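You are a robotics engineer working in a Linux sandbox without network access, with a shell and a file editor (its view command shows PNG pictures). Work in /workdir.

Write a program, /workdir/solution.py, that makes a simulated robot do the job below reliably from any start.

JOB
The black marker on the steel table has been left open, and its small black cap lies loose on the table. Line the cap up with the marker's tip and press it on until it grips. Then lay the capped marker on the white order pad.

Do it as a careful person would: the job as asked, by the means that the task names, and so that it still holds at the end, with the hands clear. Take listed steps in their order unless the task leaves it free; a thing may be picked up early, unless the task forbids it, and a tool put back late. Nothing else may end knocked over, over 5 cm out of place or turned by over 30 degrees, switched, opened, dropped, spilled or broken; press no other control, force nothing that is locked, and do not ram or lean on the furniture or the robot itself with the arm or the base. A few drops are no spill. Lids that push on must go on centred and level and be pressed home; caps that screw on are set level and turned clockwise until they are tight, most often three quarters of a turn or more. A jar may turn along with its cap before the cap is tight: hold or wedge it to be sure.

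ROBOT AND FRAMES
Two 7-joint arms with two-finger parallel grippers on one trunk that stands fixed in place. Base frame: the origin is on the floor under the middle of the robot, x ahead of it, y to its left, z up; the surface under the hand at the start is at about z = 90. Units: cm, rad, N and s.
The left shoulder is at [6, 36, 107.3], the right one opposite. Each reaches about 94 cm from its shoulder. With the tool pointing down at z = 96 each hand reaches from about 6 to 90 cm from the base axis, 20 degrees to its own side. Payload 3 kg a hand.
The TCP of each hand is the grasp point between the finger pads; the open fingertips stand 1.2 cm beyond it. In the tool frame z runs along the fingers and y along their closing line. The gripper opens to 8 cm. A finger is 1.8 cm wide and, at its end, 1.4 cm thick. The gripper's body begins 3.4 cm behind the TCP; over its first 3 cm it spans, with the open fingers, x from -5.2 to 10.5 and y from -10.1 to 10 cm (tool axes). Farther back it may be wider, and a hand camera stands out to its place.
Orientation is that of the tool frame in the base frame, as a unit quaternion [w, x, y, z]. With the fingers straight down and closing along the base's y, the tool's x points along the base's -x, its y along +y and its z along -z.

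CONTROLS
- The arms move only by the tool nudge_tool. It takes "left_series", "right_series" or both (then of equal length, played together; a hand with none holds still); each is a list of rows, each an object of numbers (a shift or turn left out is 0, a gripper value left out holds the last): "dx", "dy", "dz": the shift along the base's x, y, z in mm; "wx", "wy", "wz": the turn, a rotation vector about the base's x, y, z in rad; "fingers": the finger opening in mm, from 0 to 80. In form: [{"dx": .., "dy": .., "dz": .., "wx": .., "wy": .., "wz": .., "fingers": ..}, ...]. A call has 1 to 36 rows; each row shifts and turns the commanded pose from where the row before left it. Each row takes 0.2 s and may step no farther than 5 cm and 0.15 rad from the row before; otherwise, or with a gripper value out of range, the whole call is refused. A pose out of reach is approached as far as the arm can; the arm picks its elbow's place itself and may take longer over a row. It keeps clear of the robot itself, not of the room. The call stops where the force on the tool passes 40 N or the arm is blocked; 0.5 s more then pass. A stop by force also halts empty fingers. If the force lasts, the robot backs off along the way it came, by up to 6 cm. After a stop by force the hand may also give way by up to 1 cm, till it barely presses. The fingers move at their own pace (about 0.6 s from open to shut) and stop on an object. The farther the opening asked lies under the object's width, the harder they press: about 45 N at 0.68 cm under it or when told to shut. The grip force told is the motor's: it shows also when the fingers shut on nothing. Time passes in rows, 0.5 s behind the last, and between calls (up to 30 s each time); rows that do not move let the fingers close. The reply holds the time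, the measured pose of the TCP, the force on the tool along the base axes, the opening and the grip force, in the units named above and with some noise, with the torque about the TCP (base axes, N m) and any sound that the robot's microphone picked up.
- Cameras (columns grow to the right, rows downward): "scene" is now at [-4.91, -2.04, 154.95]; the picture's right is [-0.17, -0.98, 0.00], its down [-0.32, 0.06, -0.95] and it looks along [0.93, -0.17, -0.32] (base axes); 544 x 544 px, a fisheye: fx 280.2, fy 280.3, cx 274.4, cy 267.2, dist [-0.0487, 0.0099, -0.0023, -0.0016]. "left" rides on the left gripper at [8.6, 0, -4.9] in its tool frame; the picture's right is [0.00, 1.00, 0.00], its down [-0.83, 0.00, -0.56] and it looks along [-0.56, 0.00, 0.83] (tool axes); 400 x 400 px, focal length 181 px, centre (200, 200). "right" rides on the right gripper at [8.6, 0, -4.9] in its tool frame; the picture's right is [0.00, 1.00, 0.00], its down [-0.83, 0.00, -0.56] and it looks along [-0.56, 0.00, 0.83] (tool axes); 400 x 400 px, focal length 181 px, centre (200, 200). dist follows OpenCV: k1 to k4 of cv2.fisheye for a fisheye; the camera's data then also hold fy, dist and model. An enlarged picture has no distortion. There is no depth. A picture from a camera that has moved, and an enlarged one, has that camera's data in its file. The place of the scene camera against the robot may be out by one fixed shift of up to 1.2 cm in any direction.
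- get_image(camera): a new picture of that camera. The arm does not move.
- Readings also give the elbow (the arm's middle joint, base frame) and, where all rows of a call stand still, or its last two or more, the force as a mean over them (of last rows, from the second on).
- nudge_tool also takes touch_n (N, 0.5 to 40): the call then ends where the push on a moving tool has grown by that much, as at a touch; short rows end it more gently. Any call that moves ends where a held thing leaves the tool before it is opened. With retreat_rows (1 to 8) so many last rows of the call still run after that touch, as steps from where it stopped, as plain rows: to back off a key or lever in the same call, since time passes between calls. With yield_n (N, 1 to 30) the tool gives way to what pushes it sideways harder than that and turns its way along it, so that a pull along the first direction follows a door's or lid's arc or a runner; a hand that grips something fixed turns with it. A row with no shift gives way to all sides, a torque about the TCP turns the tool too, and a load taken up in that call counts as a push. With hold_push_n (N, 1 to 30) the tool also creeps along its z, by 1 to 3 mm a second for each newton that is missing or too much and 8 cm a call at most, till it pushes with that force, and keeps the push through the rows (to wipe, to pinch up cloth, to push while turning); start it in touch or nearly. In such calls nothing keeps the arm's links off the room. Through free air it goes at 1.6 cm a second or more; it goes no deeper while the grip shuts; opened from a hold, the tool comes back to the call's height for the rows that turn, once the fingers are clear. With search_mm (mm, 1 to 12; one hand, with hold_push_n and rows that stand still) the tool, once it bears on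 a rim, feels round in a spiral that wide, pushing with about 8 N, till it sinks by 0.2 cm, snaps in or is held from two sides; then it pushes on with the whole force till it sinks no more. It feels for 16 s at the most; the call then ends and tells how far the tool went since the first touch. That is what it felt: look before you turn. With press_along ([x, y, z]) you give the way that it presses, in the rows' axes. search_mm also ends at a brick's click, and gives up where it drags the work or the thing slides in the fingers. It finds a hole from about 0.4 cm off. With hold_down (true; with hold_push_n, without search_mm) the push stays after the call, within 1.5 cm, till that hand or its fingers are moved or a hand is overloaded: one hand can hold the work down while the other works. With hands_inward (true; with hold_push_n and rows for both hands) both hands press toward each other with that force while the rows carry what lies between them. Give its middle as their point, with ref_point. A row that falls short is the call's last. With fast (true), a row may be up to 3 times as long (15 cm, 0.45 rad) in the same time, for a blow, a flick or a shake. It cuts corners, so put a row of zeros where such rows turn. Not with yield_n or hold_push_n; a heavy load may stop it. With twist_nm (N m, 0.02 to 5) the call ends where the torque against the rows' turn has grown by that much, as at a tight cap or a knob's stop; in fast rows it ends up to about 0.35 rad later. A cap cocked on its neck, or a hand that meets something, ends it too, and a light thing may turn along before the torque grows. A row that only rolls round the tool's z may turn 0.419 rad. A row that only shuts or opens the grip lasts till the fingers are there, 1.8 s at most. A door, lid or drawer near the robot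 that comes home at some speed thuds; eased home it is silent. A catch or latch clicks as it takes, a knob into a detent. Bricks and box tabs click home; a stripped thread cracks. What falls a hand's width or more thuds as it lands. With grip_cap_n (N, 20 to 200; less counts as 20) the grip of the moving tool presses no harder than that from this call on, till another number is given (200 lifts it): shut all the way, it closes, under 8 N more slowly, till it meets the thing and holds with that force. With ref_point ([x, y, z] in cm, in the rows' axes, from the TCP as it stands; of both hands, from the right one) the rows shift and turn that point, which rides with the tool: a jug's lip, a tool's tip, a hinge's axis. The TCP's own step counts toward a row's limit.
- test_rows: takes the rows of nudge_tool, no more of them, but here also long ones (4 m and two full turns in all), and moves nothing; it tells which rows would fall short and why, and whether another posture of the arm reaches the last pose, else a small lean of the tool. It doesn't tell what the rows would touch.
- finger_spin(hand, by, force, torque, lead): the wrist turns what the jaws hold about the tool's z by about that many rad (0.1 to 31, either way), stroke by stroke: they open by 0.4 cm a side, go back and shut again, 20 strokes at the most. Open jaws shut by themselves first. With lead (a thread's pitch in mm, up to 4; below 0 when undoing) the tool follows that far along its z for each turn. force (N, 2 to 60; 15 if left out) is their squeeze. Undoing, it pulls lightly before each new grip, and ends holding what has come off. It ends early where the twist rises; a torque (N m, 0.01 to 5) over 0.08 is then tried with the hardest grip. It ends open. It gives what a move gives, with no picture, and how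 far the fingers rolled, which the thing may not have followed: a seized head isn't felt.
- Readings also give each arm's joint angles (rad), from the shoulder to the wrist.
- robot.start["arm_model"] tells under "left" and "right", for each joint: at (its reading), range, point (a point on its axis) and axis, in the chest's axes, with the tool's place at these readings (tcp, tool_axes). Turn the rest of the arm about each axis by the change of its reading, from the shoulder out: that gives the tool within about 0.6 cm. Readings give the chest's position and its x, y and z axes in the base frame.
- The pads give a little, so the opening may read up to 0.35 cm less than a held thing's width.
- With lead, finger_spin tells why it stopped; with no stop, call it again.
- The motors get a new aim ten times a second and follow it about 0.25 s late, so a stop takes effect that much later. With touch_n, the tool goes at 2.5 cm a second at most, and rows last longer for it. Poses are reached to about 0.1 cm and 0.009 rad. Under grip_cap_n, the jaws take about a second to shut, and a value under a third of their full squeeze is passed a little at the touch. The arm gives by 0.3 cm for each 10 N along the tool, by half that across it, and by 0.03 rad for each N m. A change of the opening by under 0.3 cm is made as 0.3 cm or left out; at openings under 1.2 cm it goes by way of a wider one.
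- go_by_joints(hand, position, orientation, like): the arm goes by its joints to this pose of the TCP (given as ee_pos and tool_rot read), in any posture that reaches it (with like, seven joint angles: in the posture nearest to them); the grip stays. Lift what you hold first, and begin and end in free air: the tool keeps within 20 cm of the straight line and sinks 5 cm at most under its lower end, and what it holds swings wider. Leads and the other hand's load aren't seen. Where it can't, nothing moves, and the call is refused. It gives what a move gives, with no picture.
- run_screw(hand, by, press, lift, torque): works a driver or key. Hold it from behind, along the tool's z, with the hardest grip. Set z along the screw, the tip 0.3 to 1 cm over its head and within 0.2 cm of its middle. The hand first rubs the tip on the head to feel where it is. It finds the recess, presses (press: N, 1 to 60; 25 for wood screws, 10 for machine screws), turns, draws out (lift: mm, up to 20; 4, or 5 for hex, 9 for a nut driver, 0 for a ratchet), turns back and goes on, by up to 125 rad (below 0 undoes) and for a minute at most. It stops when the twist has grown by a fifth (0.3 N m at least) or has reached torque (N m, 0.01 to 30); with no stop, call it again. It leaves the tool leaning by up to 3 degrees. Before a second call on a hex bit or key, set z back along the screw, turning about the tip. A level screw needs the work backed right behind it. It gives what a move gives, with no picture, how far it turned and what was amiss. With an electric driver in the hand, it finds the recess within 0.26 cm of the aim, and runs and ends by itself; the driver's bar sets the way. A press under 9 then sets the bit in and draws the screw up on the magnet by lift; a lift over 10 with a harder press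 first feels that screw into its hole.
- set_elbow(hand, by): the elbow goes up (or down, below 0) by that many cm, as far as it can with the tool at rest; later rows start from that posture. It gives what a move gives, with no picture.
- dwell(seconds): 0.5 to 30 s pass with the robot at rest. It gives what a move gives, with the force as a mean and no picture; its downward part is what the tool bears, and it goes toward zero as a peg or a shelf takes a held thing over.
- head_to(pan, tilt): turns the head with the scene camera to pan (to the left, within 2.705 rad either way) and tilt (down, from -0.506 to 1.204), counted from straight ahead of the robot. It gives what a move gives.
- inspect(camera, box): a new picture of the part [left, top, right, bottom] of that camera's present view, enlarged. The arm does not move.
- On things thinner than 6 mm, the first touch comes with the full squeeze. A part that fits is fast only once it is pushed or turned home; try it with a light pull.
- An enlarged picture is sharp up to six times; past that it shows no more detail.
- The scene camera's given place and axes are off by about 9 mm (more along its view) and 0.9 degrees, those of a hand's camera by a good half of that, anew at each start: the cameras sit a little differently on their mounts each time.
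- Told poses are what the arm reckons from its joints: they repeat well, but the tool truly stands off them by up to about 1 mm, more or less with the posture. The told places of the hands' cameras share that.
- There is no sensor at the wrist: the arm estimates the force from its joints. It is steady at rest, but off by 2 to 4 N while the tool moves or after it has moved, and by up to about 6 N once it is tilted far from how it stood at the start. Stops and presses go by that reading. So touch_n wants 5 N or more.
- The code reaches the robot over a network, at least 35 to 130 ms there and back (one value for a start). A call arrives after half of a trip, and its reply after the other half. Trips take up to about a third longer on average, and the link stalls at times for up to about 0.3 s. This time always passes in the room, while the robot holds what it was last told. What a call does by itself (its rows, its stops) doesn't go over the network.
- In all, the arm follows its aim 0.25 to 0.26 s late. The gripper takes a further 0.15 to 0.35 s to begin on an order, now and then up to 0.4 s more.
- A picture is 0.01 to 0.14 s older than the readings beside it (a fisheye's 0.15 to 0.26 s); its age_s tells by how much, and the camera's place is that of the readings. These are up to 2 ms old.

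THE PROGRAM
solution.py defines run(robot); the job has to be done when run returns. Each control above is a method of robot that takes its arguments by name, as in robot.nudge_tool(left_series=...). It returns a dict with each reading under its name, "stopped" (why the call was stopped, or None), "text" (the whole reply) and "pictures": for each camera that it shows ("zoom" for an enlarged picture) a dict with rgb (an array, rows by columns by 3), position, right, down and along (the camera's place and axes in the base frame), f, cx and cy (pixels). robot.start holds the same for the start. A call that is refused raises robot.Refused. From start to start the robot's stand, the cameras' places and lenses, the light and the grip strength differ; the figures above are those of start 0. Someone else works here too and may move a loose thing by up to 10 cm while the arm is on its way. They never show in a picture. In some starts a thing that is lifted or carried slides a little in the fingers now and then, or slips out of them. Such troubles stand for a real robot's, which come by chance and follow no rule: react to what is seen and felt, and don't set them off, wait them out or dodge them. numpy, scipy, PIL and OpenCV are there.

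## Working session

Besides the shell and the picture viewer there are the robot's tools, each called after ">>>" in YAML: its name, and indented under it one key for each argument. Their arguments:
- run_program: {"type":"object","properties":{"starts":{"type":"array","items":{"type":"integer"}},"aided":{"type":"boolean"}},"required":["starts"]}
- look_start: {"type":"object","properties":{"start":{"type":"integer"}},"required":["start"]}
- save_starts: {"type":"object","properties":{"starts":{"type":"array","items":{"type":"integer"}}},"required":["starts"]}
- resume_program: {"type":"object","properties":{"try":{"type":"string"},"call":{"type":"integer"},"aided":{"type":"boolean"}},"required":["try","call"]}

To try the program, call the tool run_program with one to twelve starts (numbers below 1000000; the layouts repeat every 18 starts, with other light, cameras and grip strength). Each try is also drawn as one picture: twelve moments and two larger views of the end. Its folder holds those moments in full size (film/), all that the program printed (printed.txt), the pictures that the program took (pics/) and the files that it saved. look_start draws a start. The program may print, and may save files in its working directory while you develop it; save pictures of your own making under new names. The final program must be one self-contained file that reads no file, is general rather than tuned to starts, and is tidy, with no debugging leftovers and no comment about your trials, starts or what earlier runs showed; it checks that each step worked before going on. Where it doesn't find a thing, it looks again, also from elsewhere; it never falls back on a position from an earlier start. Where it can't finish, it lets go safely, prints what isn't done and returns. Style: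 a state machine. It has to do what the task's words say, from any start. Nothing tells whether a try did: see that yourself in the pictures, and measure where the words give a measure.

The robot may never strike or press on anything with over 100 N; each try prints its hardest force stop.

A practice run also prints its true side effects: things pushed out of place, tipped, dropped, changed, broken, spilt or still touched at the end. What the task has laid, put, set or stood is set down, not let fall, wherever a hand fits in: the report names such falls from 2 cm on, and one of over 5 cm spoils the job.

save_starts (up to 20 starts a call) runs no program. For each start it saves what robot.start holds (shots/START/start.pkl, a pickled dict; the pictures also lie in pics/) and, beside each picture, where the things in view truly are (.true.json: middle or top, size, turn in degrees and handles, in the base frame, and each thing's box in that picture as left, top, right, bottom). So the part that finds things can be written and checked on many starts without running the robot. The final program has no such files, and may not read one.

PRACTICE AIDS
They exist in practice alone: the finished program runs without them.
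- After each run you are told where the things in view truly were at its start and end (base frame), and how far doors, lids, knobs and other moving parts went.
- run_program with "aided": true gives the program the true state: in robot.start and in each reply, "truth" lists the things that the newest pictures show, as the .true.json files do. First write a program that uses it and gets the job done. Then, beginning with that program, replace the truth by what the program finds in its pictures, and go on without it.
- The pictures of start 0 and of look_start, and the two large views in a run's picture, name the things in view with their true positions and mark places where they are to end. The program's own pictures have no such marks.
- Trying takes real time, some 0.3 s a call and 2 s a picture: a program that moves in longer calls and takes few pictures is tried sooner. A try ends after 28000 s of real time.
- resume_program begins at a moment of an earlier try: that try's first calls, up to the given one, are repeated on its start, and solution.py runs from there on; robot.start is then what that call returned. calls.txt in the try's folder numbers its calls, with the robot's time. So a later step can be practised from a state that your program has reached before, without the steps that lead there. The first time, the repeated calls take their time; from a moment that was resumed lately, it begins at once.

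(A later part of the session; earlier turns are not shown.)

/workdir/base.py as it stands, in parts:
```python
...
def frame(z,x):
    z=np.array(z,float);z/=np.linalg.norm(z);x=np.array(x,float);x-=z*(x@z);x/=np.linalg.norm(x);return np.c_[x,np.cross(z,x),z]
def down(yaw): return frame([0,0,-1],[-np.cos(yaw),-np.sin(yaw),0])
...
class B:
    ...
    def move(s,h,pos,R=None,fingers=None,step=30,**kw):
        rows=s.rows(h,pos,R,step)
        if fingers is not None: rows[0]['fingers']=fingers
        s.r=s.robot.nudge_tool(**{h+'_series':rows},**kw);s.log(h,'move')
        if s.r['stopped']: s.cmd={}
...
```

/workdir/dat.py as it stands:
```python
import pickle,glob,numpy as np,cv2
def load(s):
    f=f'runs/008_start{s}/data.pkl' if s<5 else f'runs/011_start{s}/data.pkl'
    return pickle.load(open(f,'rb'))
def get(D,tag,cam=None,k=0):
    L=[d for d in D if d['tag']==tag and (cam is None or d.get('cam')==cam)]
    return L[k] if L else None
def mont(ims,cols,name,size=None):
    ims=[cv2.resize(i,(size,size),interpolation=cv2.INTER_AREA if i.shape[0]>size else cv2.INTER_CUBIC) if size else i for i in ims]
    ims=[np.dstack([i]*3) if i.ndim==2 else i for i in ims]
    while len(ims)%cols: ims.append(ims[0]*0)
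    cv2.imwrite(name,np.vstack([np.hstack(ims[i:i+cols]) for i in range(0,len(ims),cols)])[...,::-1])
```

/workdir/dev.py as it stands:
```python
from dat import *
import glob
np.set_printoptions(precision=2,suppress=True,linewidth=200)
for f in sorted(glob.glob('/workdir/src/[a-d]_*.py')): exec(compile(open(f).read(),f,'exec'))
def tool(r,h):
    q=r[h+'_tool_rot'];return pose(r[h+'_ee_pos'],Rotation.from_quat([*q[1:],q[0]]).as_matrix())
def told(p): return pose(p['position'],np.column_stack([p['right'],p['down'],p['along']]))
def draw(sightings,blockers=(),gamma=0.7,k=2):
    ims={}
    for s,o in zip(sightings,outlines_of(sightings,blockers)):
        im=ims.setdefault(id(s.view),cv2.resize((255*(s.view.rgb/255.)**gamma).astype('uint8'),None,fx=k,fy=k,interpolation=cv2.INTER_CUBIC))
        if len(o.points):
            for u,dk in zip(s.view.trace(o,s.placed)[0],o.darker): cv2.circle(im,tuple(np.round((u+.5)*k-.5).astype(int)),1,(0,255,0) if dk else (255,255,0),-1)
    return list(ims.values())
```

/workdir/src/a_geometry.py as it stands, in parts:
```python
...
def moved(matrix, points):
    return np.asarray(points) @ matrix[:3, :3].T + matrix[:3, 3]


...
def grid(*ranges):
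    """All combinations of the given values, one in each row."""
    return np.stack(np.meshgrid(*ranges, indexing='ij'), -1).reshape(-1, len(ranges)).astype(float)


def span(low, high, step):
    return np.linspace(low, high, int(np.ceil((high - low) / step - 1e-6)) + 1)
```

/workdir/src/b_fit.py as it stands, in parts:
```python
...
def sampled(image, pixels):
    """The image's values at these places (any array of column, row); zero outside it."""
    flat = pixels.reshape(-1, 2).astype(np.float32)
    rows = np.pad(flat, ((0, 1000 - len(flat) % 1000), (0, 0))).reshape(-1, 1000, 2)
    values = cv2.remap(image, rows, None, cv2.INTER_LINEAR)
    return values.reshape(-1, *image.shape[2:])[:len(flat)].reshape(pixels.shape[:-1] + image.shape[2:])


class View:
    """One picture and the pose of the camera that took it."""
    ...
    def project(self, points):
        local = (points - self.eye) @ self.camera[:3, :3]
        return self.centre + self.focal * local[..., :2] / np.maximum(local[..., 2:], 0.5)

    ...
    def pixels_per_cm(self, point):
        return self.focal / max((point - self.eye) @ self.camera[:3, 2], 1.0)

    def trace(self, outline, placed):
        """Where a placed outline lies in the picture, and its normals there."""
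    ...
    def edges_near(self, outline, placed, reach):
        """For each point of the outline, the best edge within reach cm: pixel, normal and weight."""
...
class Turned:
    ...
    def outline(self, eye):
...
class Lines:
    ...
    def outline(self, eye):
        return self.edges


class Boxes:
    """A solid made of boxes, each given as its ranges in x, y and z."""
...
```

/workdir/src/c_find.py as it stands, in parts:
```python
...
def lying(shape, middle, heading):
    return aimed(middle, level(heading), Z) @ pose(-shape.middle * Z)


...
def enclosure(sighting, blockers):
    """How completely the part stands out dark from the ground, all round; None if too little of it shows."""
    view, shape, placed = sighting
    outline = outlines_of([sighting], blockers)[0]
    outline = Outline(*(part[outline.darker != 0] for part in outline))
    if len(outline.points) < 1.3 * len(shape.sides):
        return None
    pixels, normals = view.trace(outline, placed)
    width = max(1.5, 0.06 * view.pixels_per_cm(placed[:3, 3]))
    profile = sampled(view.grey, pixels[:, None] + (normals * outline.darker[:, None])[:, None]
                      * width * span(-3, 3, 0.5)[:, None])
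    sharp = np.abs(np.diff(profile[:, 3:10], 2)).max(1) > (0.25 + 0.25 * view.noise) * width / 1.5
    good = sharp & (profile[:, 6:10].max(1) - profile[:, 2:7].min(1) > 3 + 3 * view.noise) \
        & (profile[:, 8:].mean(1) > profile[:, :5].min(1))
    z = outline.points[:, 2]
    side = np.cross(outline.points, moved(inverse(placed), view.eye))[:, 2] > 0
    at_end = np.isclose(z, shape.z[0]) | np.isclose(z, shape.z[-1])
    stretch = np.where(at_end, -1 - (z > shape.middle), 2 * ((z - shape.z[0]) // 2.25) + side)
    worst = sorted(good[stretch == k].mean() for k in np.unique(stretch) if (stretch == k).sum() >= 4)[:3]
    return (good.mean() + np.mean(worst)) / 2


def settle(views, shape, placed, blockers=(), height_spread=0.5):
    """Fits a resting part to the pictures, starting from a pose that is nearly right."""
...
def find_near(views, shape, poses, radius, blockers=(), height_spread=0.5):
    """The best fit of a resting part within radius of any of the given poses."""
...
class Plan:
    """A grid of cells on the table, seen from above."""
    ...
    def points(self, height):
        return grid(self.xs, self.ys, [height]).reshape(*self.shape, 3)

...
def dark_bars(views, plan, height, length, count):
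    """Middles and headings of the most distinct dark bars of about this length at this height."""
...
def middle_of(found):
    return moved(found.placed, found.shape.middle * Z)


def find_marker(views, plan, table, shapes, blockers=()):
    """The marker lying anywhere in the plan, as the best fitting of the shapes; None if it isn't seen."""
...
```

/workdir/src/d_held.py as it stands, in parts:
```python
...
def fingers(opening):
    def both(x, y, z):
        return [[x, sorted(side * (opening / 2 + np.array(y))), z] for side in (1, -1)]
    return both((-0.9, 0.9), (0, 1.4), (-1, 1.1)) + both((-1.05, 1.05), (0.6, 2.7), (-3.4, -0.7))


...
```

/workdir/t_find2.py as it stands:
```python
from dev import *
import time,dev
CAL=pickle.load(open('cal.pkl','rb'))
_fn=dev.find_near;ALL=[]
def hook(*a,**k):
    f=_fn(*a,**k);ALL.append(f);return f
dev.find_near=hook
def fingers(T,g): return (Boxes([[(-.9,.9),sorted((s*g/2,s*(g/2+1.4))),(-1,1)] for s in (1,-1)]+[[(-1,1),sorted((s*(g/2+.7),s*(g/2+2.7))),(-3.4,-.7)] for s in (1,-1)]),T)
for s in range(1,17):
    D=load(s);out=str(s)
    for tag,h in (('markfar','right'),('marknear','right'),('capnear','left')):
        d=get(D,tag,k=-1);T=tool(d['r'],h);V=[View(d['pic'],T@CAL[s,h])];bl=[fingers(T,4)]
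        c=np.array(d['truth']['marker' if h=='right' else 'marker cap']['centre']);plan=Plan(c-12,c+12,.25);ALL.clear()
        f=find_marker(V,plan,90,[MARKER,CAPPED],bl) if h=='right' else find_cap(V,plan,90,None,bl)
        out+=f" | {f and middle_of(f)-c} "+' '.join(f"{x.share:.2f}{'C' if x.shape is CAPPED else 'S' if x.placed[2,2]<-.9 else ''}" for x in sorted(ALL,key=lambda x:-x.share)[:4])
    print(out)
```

>>> run_program:
  starts: [2]
  aided: true

```text
start 2: the program ran to its end; ended at 52 s after 32 calls; force stops 0; side effects: none; picture: runs/013_start2/film.png
truly, at the start (base frame, cm): marker middle [69.3, -9.5, 90.7], turned -78.0 degrees; order pad middle [65.8, 11.8, 90.7], turned -66.0 degrees; side wall panel middle [51.8, -27.8, 92.5], turned to -0.0 degrees (shut 80.0, open 0.0); side wall panel middle [51.6, -27.9, 92.5], turned to -0.0 degrees (shut 80.0, open 0.0); corner tab middle [59.8, -23.5, 92.5], turned to 0.0 degrees (shut 89.0, open 0.0); corner tab middle [60.0, -23.5, 92.5], turned to -0.0 degrees (shut 89.0, open 0.0); side wall panel middle [51.5, -28.4, 92.3], turned to 0.0 degrees (shut 80.0, open 0.0); corner tab middle [43.5, -31.7, 92.5], turned to 0.0 degrees (shut 89.0, open 0.0); corner tab middle [43.7, -32.1, 92.4], turned to 0.0 degrees (shut 89.0, open 0.0); corner tab middle [43.3, -32.0, 92.5], turned to 0.0 degrees (shut 89.0, open 0.0); lid side flap middle [67.7, -19.8, 92.5], turned to -0.0 degrees (shut 101.0, open 0.0); corner tab middle [43.2, -32.5, 92.3], turned to 0.0 degrees (shut 89.0, open 0.0); lid side flap middle [67.6, -20.1, 92.3], turned to 0.0 degrees (shut 101.0, open 0.0); marker cap middle [62.1, -6.0, 92.1], turned -90.0 degrees; box lid middle [62.9, 33.2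, 96.1], turned to 98.4 degrees (shut 98.0, open 0.0); blue-backed box blank middle [57.3, -39.0, 92.5], turned -63.0 degrees
truly, at the end (base frame, cm): marker middle [62.3, -10.1, 90.8], turned -78.0 degrees; order pad middle [65.8, 11.9, 90.7], turned -66.0 degrees; marker cap middle [62.1, -6.0, 92.1], turned -90.0 degrees; frosted bottle middle [75.9, 1.7, 99.4], turned -70.0 degrees; bottle cap middle [75.9, 1.7, 108.5], turned -70.0 degrees; lid side flap middle [67.8, -19.8, 92.5], turned to 0.0 degrees (shut 101.0, open 0.0); fried-chicken box middle [81.7, 15.4, 97.9], turned -44.0 degrees; crumpled wrapper middle [82.5, 8.3, 91.1], turned -80.0 degrees; corner tab middle [59.8, -23.5, 92.5], turned to 0.0 degrees (shut 89.0, open 0.0); corner tab middle [43.3, -32.0, 92.5], turned to 0.0 degrees (shut 89.0, open 0.0); corner tab middle [43.5, -31.7, 92.5], turned to 0.0 degrees (shut 89.0, open 0.0); corner tab middle [43.2, -32.5, 92.3], turned to 0.0 degrees (shut 89.0, open 0.0); side wall panel middle [51.6, -27.9, 92.5], turned to -0.0 degrees (shut 80.0, open 0.0); side wall panel middle [51.8, -27.8, 92.5], turned to -0.0 degrees (shut 80.0, open 0.0); crumpled wrapper middle [87.4, 4.3, 90.7], turned -80.0 degrees; front wall panel middle [49.1, -43.1, 92.5], turned to 0.0 degrees (shut 83.0, open 0.0)
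truly, parts that move: side wall panel turns from 80 (shut) to 0 (open) degrees: -0 at the start, -0 to -0 on the way, -0 at the end; side wall panel turns from 80 (shut) to 0 (open) degrees: -0 at the start, -0 to -0 on the way, -0 at the end; corner tab turns from 89 (shut) to 0 (open) degrees: 0 at the start, 0 to 0 on the way, 0 at the end; corner tab turns from 89 (shut) to 0 (open) degrees: -0 at the start, -0 to -0 on the way, 0 at the end; side wall panel turns from 80 (shut) to 0 (open) degrees: 0 at the start, 0 to 0 on the way, -0 at the end; corner tab turns from 89 (shut) to 0 (open) degrees: 0 at the start, 0 to 0 on the way, 0 at the end; corner tab turns from 89 (shut) to 0 (open) degrees: 0 at the start, 0 to 0 on the way, 0 at the end; corner tab turns from 89 (shut) to 0 (open) degrees: 0 at the start, 0 to 0 on the way, 0 at the end
93.06] F [-0.2, -0.7, 1.1] gap 4.94 0.0 stop: stopped in row 12 (right hand): the force on the tool changed by as much as was asked; the commanded pose now lies on the row's line, as far along as the tool got {}
move 23.1 right [66.0, -13.06, 97.95] F [2.3, -0.5, -2.5] gap 4.97 0.1 stop: None {}
move 25.1 right [49.97, -16.06, 109.9] F [1.7, -0.2, -0.3] gap 4.97 0.0 stop: None {}
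move 27.1 right [45.96, -33.06, 119.99] F [-0.2, -0.4, -0.2] gap 4.97 0.1 stop: None {}
move 29.8 left [55.0, 10.03, 110.02] F [0.1, -0.2, 2.1] gap 8.01 0.2 stop: None {}
move 33.8 left [60.0, 2.06, 99.93] F [-2.4, -0.4, 2.2] gap 2.99 0.0 stop: None {}
move 37.6 left [60.01, 2.02, 92.2] F [-1.5, -0.5, 2.6] gap 2.99 0.2 stop: None {}
move 38.8 left [59.96, 2.0, 100.08] F [-1.3, -1.4, 1.3] gap 2.99 0.1 stop: None {}
move 39.8 left [59.98, 1.99, 100.04] F [-1.2, -1.6, 1.1] gap 2.99 0.0 stop: None {}
move 43.6 left [60.0, 1.99, 92.28] F [-1.6, -1.9, 5.6] gap 2.99 0.1 stop: None {}
move 44.8 left [59.94, 2.03, 100.02] F [-1.5, -1.5, 1.5] gap 2.99 0.1 stop: None {}
move 45.9 left [59.95, 1.95, 100.01] F [-2.1, -0.5, 1.5] gap 2.99 0.1 stop: None {}
move 49.6 left [59.97, 1.92, 93.41] F [-3.4, -1.9, 2.3] gap 2.99 0.1 stop: stopped in row 16 (left hand): the force on the tool changed by as much as was asked; the commanded pose now lies on the row's line, as far along as the tool got {}
move 50.9 left [60.02, 2.06, 99.96] F [-1.0, -2.5, 0.7] gap 2.99 0.0 stop: None {}
{'stopped': None, 'text': '5.21 times; it has an f, cx and cy of its own', '5.21 times; it has an f, cx and cy of its own': ''}
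{'stopped': None, 'text': 't: 52.1\nleft_ee_pos: [60.01, 2.04, 99.96]\nleft_tool_rot: [0.308, 0.691, -0.486, 0.438]\nleft_contact_force: [-1.4, -2.6, 0.9]\nleft_mean force: [-1.28, -2.55, 0.92]\nleft_torque: [0.24, -0.01, 0.39]\nleft_finger_gap: 2.99\nleft_grip_force: 0.1\nleft_joint angles: [0.086, 0.237, 0.396, 2.157, 1.81, 0.637, 0.801]\nleft_elbow: [20.51, 31.59, 136.2]\nright_ee_pos: [45.97, -33.04, 119.98]\nright_tool_rot: [0.002, 0.0, 1.0, 0.002]\nright_contact_force: [0.8, -0.3, 2.4]\nright_mean force: [0.75, -0.54, 2.31]\nright_torque: [0.11, -0.14, -0.12]\nright_finger_gap: 4.97\nright_grip_force: 0.1\nright_joint angles: [0.227, -0.508, -0.122, 2.243, -0.058, 1.4, 0.129]\nright_elbow: [-1.81, -38.81, 138.91]\nchest position: [0.01, -0.01, 107.31]\nchest axes: [[1.0, 0.0, 0.0], [0.0, 1.0, 0.0], [0.0, 0.0, 1.0]]\nhead pan, tilt: [-0.253, 0.438]', 't': 52.1, 'head pan, tilt': [-0.253, 0.438]}
```

```bash
cd /workdir; head -22 runs/013_start2/printed.txt | sed -e 's/left_ee_pos.*head pan/.../' | cut -c1-900; python - <<'E'
import pickle
s=pickle.load(open('shots/0/start.pkl','rb'));print([k for k in s]);print({k:v for k,v in s['pictures']['scene'].items() if k!='rgb'})
E
```

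```text
move 1.4 left [46.03, 33.01, 121.98] F [1.5, -1.0, 1.5] gap 8.01 0.0 stop: None {}
move 3.0 right [57.92, -11.95, 119.96] F [0.9, -1.2, 0.4] gap 8.01 0.1 stop: None {}
{'stopped': None, 'text': 'every row is in reach', 'every row is in reach': ''}
{'stopped': None, 'text': 'right hand would fall short: row 2, 3 (row 2: the arm is stretched; short by 3.4 cm and 0.0 rad; no clear posture reaches the last pose from here)'}
{'stopped': None, 'text': 'every row is in reach', 'every row is in reach': ''}
{'stopped': None, 'text': 'right hand would fall short: row 3 (row 3: joint 2, 7 at its end (1 is at the shoulder); short by 1.8 cm and 0.192 rad; another posture of the arm reaches the last pose)'}
{'stopped': None, 'text': 'right hand would fall short: row 3 (row 3: the arm would meet the other arm; short by 10.9 cm and 0.0 rad; no clear posture reaches the last pose from here)'}
move 5.3 right [67.46, -12.03, 122.24] F [1.8, -3.2, 0.8] gap 8.01 0.0 stop: None {}
{'stopped': None, 'text': "t: 5.3\n..., tilt': [-0.253, 0.438]}
move 7.6 right [59.98, -14.01, 104.86] F [0.4, -2.7, 1.3] gap 2.96 0.0 stop: None {}
move 9.1 right [66.02, -13.0, 97.97] F [2.2, 1.1, -0.4] gap 4.97 0.0 stop: None {}
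move 12.2 right [66.03, -12.96, 93.08] F [1.0, -3.2, 1.5] gap 4.97 0.1 stop: stopped in row 12 (right hand): the force on the tool changed by as much as was asked; the commanded pose now lies on the row's line, as far along as the tool got {}
move 13.2 right [65.97, -13.0, 97.89] F [-0.8, -0.4, 0.9] gap 4.97 0.2 stop: None {}
move 14.0 right [65.93, -12.97, 97.94] F [0.1, -0.6, -0.5] gap 4.97 0.1 stop: None {}
move 17.0 right [65.95, -13.0, 93.1] F [0.6, -0.5, 0.8] gap 4.97 0.0 stop: stopped in row 12 (right hand): the force on the tool changed by as much as was asked; the commanded pose now lies on the row's line, as far along as the tool got {}
move 18.1 right [65.98, -13.0, 97.97] F [4.4, -2.8, 0.2] gap 4.97 0.1 stop: None {}
move 19.0 right [66.03, -12.95, 98.01] F [2.9, -0.2, -0.5] gap 4.97 0.0 stop: None {}
move 22.1 right [66.0, -12.97, 93.06] F [-0.2, -0.7, 1.1] gap 4.94 0.0 stop: stopped in row 12 (right hand): the force on the tool changed by as much as was asked; the commanded pose now lies on the row's line, as far along as the tool got {}
move 23.1 right [66.0, -13.06, 97.95] F [2.3, -0.5, -2.5] gap 4.97 0.1 stop: None {}
move 25.1 right [49.97, -16.06, 109.9] F [1.7, -0.2, -0.3] gap 4.97 0.0 stop: None {}
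move 27.1 right [45.96, -33.06, 119.99] F [-0.2, -0.4, -0.2] gap 4.97 0.1 stop: None {}
move 29.8 left [55.0, 10.03, 110.02] F [0.1, -0.2, 2.1] gap 8.01 0.2 stop: None {}
['stopped', 'text', 't', 'left_ee_pos', 'left_tool_rot', 'left_contact_force', 'left_torque', 'left_finger_gap', 'left_grip_force', 'left_joint angles', 'left_elbow', 'right_ee_pos', 'right_tool_rot', 'right_contact_force', 'right_torque', 'right_finger_gap', 'right_grip_force', 'right_joint angles', 'right_elbow', 'chest position', 'chest axes', 'head pan, tilt', 'pictures', 'arm_model']
{'position': array([ -4.91,  -2.04, 154.95]), 'right': array([-0.1745, -0.9847,  0.    ]), 'down': array([-0.3187,  0.0565, -0.9462]), 'along': array([ 0.9317, -0.1651, -0.3236]), 'f': 280.2, 'cx': 274.4, 'cy': 267.2, 'fy': 280.3, 'dist': array([-0.0487,  0.0099, -0.0023, -0.0016]), 'model': 'fisheye', 'age_s': 0.213}
```

```bash
cd /workdir; cat base.py > solution.py; cat >> solution.py <<'E'
import pickle
def run(robot):
    b=B(robot);b.log=lambda *a:0;D=[]
    def shot(cam,box):
        r=robot.inspect(camera=cam,box=box);D.append(dict(pic=r['pictures']['zoom'],cam=cam,r={k:v for k,v in b.r.items() if k not in('pictures','truth','text','arm_model')}))
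    b.move('left',[50,25,125]);b.move('right',[55,-20,125],down(0))
    shot('left',[20,230,160,370]);shot('left',[240,230,380,370])
    b.move('left',[58,22,122],frame([0,-1,-.1],[-1,0,0]))
    b.move('right',[52,-20,116],down(0));shot('left',[80,10,320,250])
    b.move('right',[52,-20,116],down(np.pi/2));shot('left',[80,10,320,250])
    b.move('right',[52,-20,116],down(0))
    b.move('right',[50,-18,120],frame([0,1,-.1],[0,0,1]));shot('left',[110,10,290,190])
    pickle.dump(D,open('data.pkl','wb'))
E
```

```text
(no output)
```

>>> run_program:
  starts: [2]
  aided: true

```text
start 2: the program ran to its end; ended at 19 s after 12 calls; force stops 0; side effects: none; picture: runs/014_start2/film.png
truly, at the start (base frame, cm): marker middle [69.3, -9.5, 90.7], turned -78.0 degrees; order pad middle [65.8, 11.8, 90.7], turned -66.0 degrees; side wall panel middle [51.8, -27.8, 92.5], turned to -0.0 degrees (shut 80.0, open 0.0); side wall panel middle [51.6, -27.9, 92.5], turned to -0.0 degrees (shut 80.0, open 0.0); corner tab middle [59.8, -23.5, 92.5], turned to 0.0 degrees (shut 89.0, open 0.0); corner tab middle [60.0, -23.5, 92.5], turned to -0.0 degrees (shut 89.0, open 0.0); side wall panel middle [51.5, -28.4, 92.3], turned to 0.0 degrees (shut 80.0, open 0.0); corner tab middle [43.5, -31.7, 92.5], turned to 0.0 degrees (shut 89.0, open 0.0); corner tab middle [43.7, -32.1, 92.4], turned to 0.0 degrees (shut 89.0, open 0.0); corner tab middle [43.3, -32.0, 92.5], turned to 0.0 degrees (shut 89.0, open 0.0); lid side flap middle [67.7, -19.8, 92.5], turned to -0.0 degrees (shut 101.0, open 0.0); corner tab middle [43.2, -32.5, 92.3], turned to 0.0 degrees (shut 89.0, open 0.0); lid side flap middle [67.6, -20.1, 92.3], turned to 0.0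 degrees (shut 101.0, open 0.0); marker cap middle [62.1, -6.0, 92.1], turned -90.0 degrees; box lid middle [62.9, 33.2, 96.1], turned to 98.4 degrees (shut 98.0, open 0.0); blue-backed box blank middle [57.3, -39.0, 92.5], turned -63.0 degrees
truly, at the end (base frame, cm): marker middle [69.3, -9.5, 90.7], turned -78.0 degrees; order pad middle [65.8, 11.8, 90.7], turned -66.0 degrees; box lid middle [62.9, 33.2, 96.1], turned to 98.4 degrees (shut 98.0, open 0.0); side wall panel middle [51.6, -27.9, 92.5], turned to -0.0 degrees (shut 80.0, open 0.0); corner tab middle [59.8, -23.5, 92.5], turned to 0.0 degrees (shut 89.0, open 0.0); bottle cap middle [75.9, 1.7, 108.5], turned -70.0 degrees; fried-chicken box middle [65.8, 34.4, 95.9], turned -67.0 degrees; corner tab middle [43.3, -32.0, 92.5], turned to 0.0 degrees (shut 89.0, open 0.0); marker cap middle [62.1, -6.0, 92.1], turned -90.0 degrees; lid side flap middle [67.7, -19.8, 92.5], turned to -0.0 degrees (shut 101.0, open 0.0); fried-chicken box middle [81.7, 15.4, 97.9], turned -44.0 degrees; blue-backed box blank middle [57.3, -39.0, 92.5], turned -63.0 degrees; back wall panel middle [65.4, -34.8, 92.5], turned to -0.1 degrees (shut 83.0, open 0.0); stiff spare blank middle [63.4, -35.9, 91.9], turned -62.0 degrees; stiff spare blank middle [63.6, -35.8, 92.0], turned -61.0 degrees; stiff spare blank middle [63.6, -36.1, 92.2], turned -62.0 degrees
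truly, parts that move: side wall panel turns from 80 (shut) to 0 (open) degrees: -0 at the start, -0 to -0 on the way, -0 at the end; side wall panel turns from 80 (shut) to 0 (open) degrees: -0 at the start, -0 to -0 on the way, -0 at the end; corner tab turns from 89 (shut) to 0 (open) degrees: 0 at the start, 0 to 0 on the way, 0 at the end; corner tab turns from 89 (shut) to 0 (open) degrees: -0 at the start, -0 to -0 on the way, -0 at the end; side wall panel turns from 80 (shut) to 0 (open) degrees: 0 at the start, 0 to 0 on the way, 0 at the end; corner tab turns from 89 (shut) to 0 (open) degrees: 0 at the start, 0 to 0 on the way, 0 at the end; corner tab turns from 89 (shut) to 0 (open) degrees: 0 at the start, 0 to 0 on the way, 0 at the end; corner tab turns from 89 (shut) to 0 (open) degrees: 0 at the start, 0 to 0 on the way, 0 at the end
```

```bash
cd /workdir; cat > t_hand.py <<'E'
from dev import *
D=pickle.load(open('runs/014_start2/data.pkl','rb'));M=pickle.load(open('cal.pkl','rb'))[2,'left'];ims=[]
BX=fingers(8)+[[(-2.2,2.2),(-10.1,10.1),(-9.5,-3.6)],[(-5.2,-2.2),(-1.8,1.8),(-8.5,-4.3)],[(2.2,11),(-2.3,2.3),(-8,-3.4)],[(-4.5,4.5),(-4.5,4.5),(-24,-9.5)]]
for d in D[2:]:
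    v=View(d['pic'],tool(d['r'],'left')@M);T=tool(d['r'],'right');im=cv2.resize(np.asarray(d['pic']['rgb'])[...,:3],None,fx=2,fy=2,interpolation=cv2.INTER_CUBIC).copy()
    for b in BX:
        c=grid(*b);u=v.project(moved(T,c))*2+.5
        for i in range(8):
            for k in (1,2,4):
                if not i&k: cv2.line(im,tuple(u[i].astype(int)),tuple(u[i|k].astype(int)),(0,255,0),1)
    ims+=[im]
mont(ims,3,'/tmp/a.png',660)
E
python t_hand.py
```

```text
(no output)
```

View /tmp/a.png

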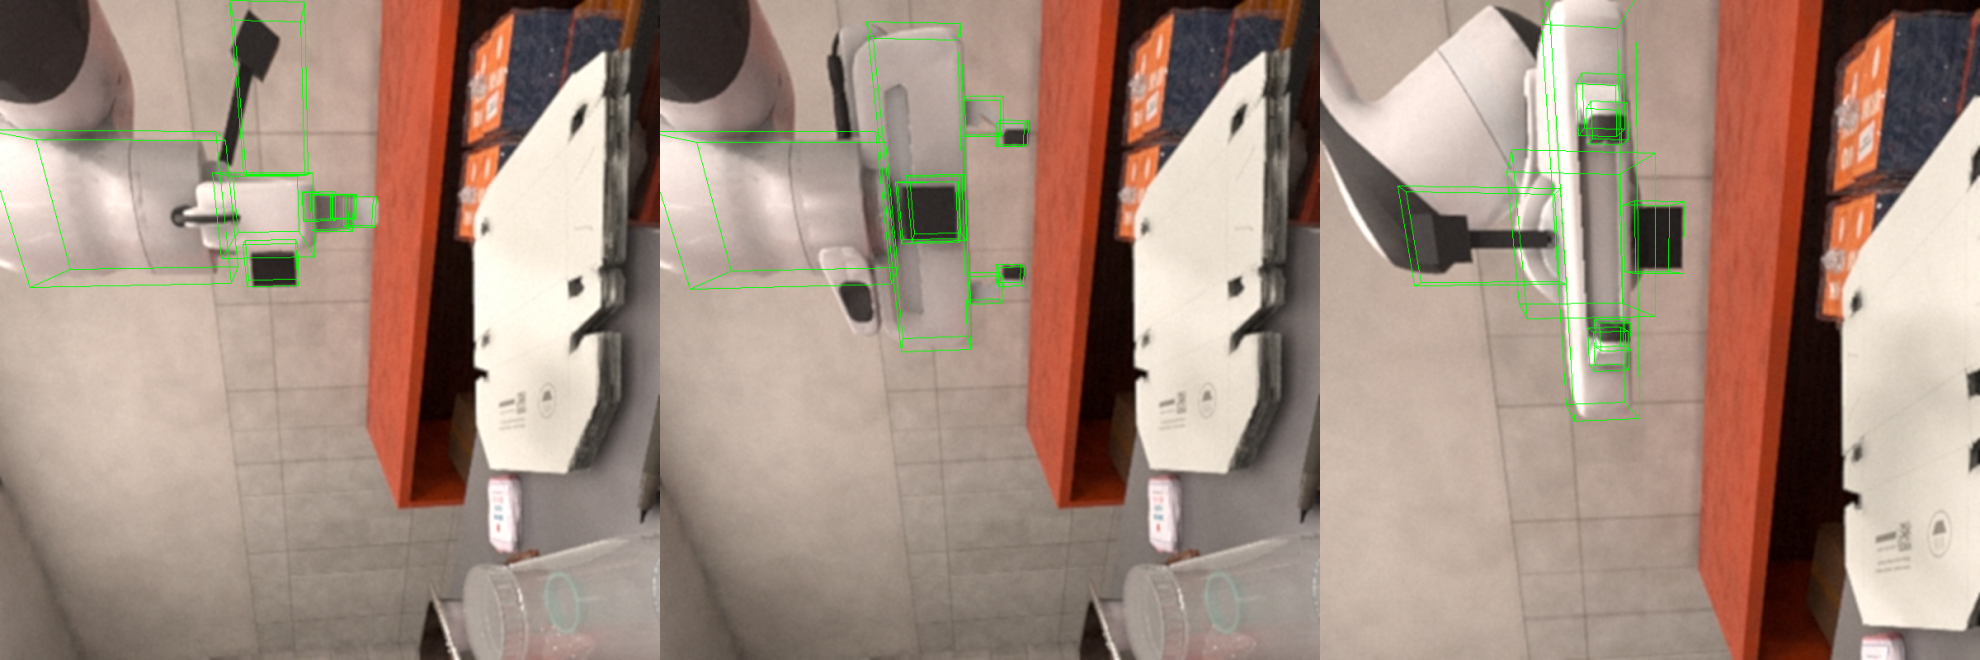

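```bash
cd /workdir; python - <<'E'
p='src/c_find.py';s=open(p).read()
i=s.index('    pixels, normals = view.trace(outline, placed)\n    width');j=s.index('    z = outline.points[:, 2]')
s=s[:i]+'''    pixels, normals = view.trace(outline, placed)
    edges, _, weights = view.edges_near(outline, placed, 0.12)
    width = max(2.0, 0.07 * view.pixels_per_cm(placed[:3, 3]))
    on_edge = (weights > 0.2) & (np.linalg.norm(edges - pixels, axis=1) < 0.6 * width)
    outward = width * outline.darker[:, None] * normals
    profile = sampled(view.grey, pixels[:, None] + outward[:, None] * span(-2, 2, 0.5)[:, None])
    stands_out = profile[:, 4:7].max(1) - profile[:, :5].min(1) > 3 + 3 * view.noise
    good = 0.4 * (on_edge & (profile[:, 6] - profile[:, 2] > 2)) + 0.3 * on_edge + 0.3 * stands_out
'''+s[j:]
open(p,'w').write(s)
E
python t_find2.py
```

```text
1 | [ 0.14 -0.1   0.35] 0.91 0.61 0.59C 0.55C | [ 0.16 -0.04  0.12] 0.74 0.58C 0.55C 0.48 | [-0.05  0.03  0.03] 0.96S 0.54 0.53 0.53
2 | [-0.   -0.08  0.33] 0.83 0.59 0.59C 0.58 | [ 0.09 -0.07  0.2 ] 0.68 0.53 0.43C 0.43 | [0.   0.05 0.03] 0.93S 0.64 0.56 0.50
3 | [0.11 0.06 0.13] 0.94 0.64 0.55C 0.48C | [ 0.23  0.04 -0.  ] 0.73 0.51 0.48C 0.35C | [-0.05  0.    0.01] 0.96S 0.70 0.66 0.56
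4 | [0.03 0.12 0.12] 0.97 0.61 0.54C 0.52C | [0.2  0.11 0.08] 0.75 0.50 0.50 0.44C | [ 0.17 -0.02 -0.  ] 0.97S 0.66 0.61 0.59
5 | [0.2  0.07 0.13] 0.94 0.61 0.56C 0.47C | [ 0.24  0.08 -0.01] 0.69 0.51 0.39C 0.38C | [0.04 0.02 0.06] 0.94S 0.68 0.68 0.57
6 | [0.14 0.08 0.18] 0.94 0.60 0.54C 0.52C | [0.27 0.08 0.13] 0.75 0.51 0.47C 0.41C | [ 0.08 -0.03  0.08] 0.98S 0.68 0.61 0.57
7 | [-0.03  0.07  0.2 ] 0.96 0.65 0.55C 0.54C | [0.13 0.05 0.09] 0.72 0.51 0.47C 0.38C | [ 0.19 -0.1   0.23] 0.94S 0.64 0.53 0.53
8 | [ 0.2  -0.04  0.08] 0.86 0.59C 0.56 0.53C | [ 0.25 -0.04  0.08] 0.70 0.54 0.54C 0.51C | [ 0.12 -0.03  0.04] 0.97S 0.69 0.57 0.53
9 | [0.19 0.01 0.05] 0.65 0.65C 0.59C 0.58 | [ 0.13 -0.03 -0.04] 0.61 0.52C 0.50 0.48C | [ 0.04 -0.04  0.1 ] 0.95S 0.71 0.60 0.57
10 | [0.09 0.15 0.11] 0.94 0.60C 0.59 0.51C | [0.16 0.14 0.14] 0.87 0.56 0.51C 0.46C | [0.06 0.01 0.02] 0.92S 0.69 0.69 0.55
11 | [0.03 0.13 0.18] 0.94 0.65 0.57C 0.57 | None 0.38 0.34 0.31C 0.27 | [0.08 0.01 0.12] 0.97S 0.66 0.59 0.58
12 | [0.05 0.01 0.04] 0.95 0.63 0.59C 0.53C | [0.17 0.06 0.03] 0.74 0.50 0.41C 0.37C | [0.07 0.02 0.01] 0.96S 0.66 0.65 0.52
13 | None 0.59 0.50C 0.42 0.42 | [-0.13 -0.08  0.11] 0.86 0.64C 0.64 0.64C | [0.03 0.03 0.01] 0.96S 0.57 0.53 0.53
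14 | [0.14 0.18 0.25] 0.66 0.62C 0.54 0.45C | [-0.42 -0.05  0.48] 0.72 0.56C 0.49 0.48C | [ 0.11 -0.08  0.04] 0.96S 0.73 0.69 0.60
15 | [0.16 0.19 0.31] 0.94 0.66 0.59C 0.57C | [0.21 0.09 0.14] 0.84 0.57 0.55 0.48C | [-0.   -0.02  0.  ] 0.96S 0.68 0.67 0.62
16 | [0.14 0.22 0.07] 0.96 0.66 0.53C 0.53C | [0.18 0.12 0.05] 0.80 0.58 0.43C 0.40C | [ 0.08 -0.03 -0.02] 0.96S 0.76 0.75 0.56
```

```bash
cd /workdir; cat > t_dbg.py <<'E'
from dev import *
import dev
CAL=pickle.load(open('cal.pkl','rb'));ims=[]
_fn=dev.find_near;ALL=[]
def hook(*a,**k):
    f=_fn(*a,**k);ALL.append(f);return f
dev.find_near=hook
for s,tag in ((9,'markfar'),(9,'marknear'),(11,'marknear'),(13,'markfar'),(14,'markfar'),(14,'marknear'),(5,'marknear'),(2,'marknear')):
    D=load(s);h='right';d=get(D,tag,k=-1);T=tool(d['r'],h);V=[View(d['pic'],T@CAL[s,h])];bl=[(Boxes(fingers(4)),T)]
    c=np.array(d['truth']['marker']['centre']);plan=Plan(c-12,c+12,.25);ALL.clear()
    find_marker(V,plan,90,[MARKER],bl);f=max(ALL,key=lambda f:f.share);ims+=draw([Sighting(V[0],f.shape,f.placed)],bl,1.0);print(s,tag,f.share,middle_of(f)-c)
mont(ims,4,'/tmp/a.png',500)
E
python t_dbg.py
```

```text
9 markfar 0.6507644316467845 [0.19 0.01 0.05]
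9 marknear 0.6145242016271021 [ 0.13 -0.03 -0.04]
11 marknear 0.3805092484347803 [-0.16 -7.87 -0.24]
13 markfar 0.5900754786450662 [-5.18 -4.97 -0.71]
14 markfar 0.6550471743525561 [0.14 0.18 0.25]
14 marknear 0.71996336996337 [-0.42 -0.05  0.48]
5 marknear 0.685832826593696 [ 0.24  0.08 -0.01]
2 marknear 0.6753300661087547 [ 0.09 -0.07  0.2 ]
```

View /tmp/a.png

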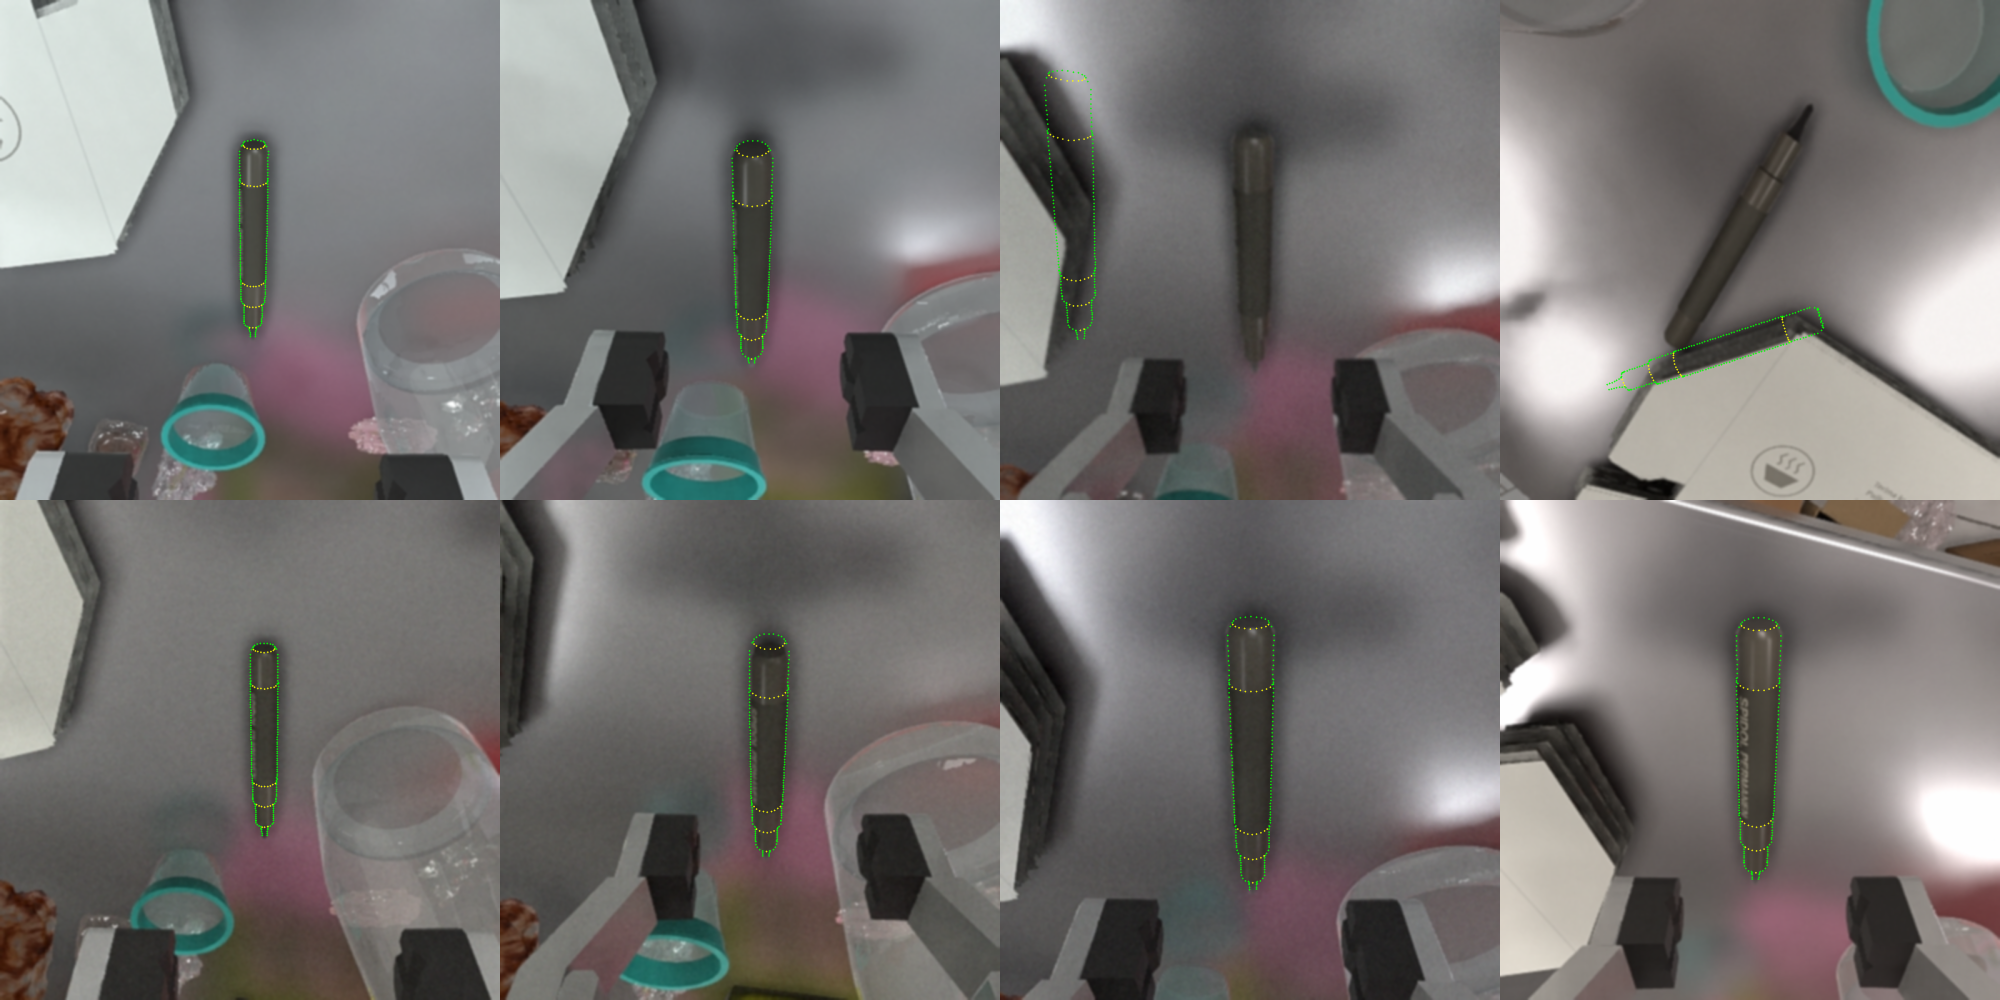

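```bash
cd /workdir; cat > t_dbg2.py <<'E'
from dev import *
CAL=pickle.load(open('cal.pkl','rb'));ims=[]
for s,tag in ((11,'marknear'),(13,'markfar')):
    D=load(s);h='right';d=get(D,tag,k=-1);T=tool(d['r'],h);V=[View(d['pic'],T@CAL[s,h])];bl=[(Boxes(fingers(4)),T)]
    t=d['truth']['marker'];c=np.array(t['centre']);plan=Plan(c-12,c+12,.25);print(V[0].noise,V[0].pixels_per_cm(c),t['yaw'])
    for m,hd in dark_bars(V,plan,90.9,MARKER.length,6):
        out=[find_near(V,MARKER,[lying(MARKER,m,hd+fl+o) for o in (-.06,0,.06)],2,bl) for fl in (0,np.pi)]
        print(s,m-c,np.degrees(hd).round(),[(round(f.share,2),middle_of(f)-c) for f in out])
    f=settle(V,MARKER,lying(MARKER,c,np.radians(t['yaw']%180-90)),bl);print('true',f.share,middle_of(f)-c)
E
python t_dbg2.py
```

```text
0.87666273 17.870261691498374 -78.0
11 [11.75 -3.25  0.2 ] 0.0 [(np.float64(0.27), array([13.1 , -3.09,  1.68])), (np.float64(0.17), array([11.64, -2.56,  0.65]))]
11 [9.25 8.25 0.2 ] 15.0 [(np.float64(0.15), array([7.42, 8.63, 0.05])), (np.float64(0.19), array([12.11,  9.93, -0.1 ]))]
11 [ 0.25 -7.75  0.2 ] 0.0 [(np.float64(0.38), array([-0.16, -7.87, -0.24])), (np.float64(0.34), array([ 1.6 , -8.25, -0.76]))]
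11 [-0.75 -0.25  0.2 ] 7.0 [(np.float64(0.74), array([ 0.18, -0.  ,  0.08])), (np.float64(0.59), array([-1.3 , -0.33,  0.12]))]
true 0.738384009009009 [ 0.18 -0.    0.08]
0.53093976 16.239428673637654 119.0
13 [  2.75 -10.25   0.1 ] 105.0 [(np.float64(0.35), array([  3.85, -12.64,  -1.16])), (np.float64(0.42), array([  3.48, -10.54,  -0.38]))]
13 [-3.   -4.75  0.1 ] 172.0 [(np.float64(0.59), array([-5.18, -4.97, -0.71])), (np.float64(0.42), array([-2.37, -5.59, -1.16]))]
13 [-9.5  -4.75  0.1 ] 15.0 [(np.float64(0.27), array([-9.34, -5.05, -0.22])), (np.float64(0.26), array([-11.25,  -5.51,  -0.06]))]
13 [0.5 0.5 0.1] 30.0 [(np.float64(0.83), array([-0.31, -0.07, -0.05])), (np.float64(0.61), array([-3.14, -1.5 ,  0.81]))]
13 [-12.     1.75   0.1 ] 0.0 [(0.0, array([-14.09,   2.86,   0.24])), (np.float64(0.13), array([-11.65,   2.61,   0.2 ]))]
13 [9.5 1.  0.1] 165.0 [(np.float64(0.19), array([9.25, 1.23, 0.51])), (np.float64(0.15), array([9.69, 1.04, 0.32]))]
true 0.8227748226950353 [-0.31 -0.07 -0.07]
```

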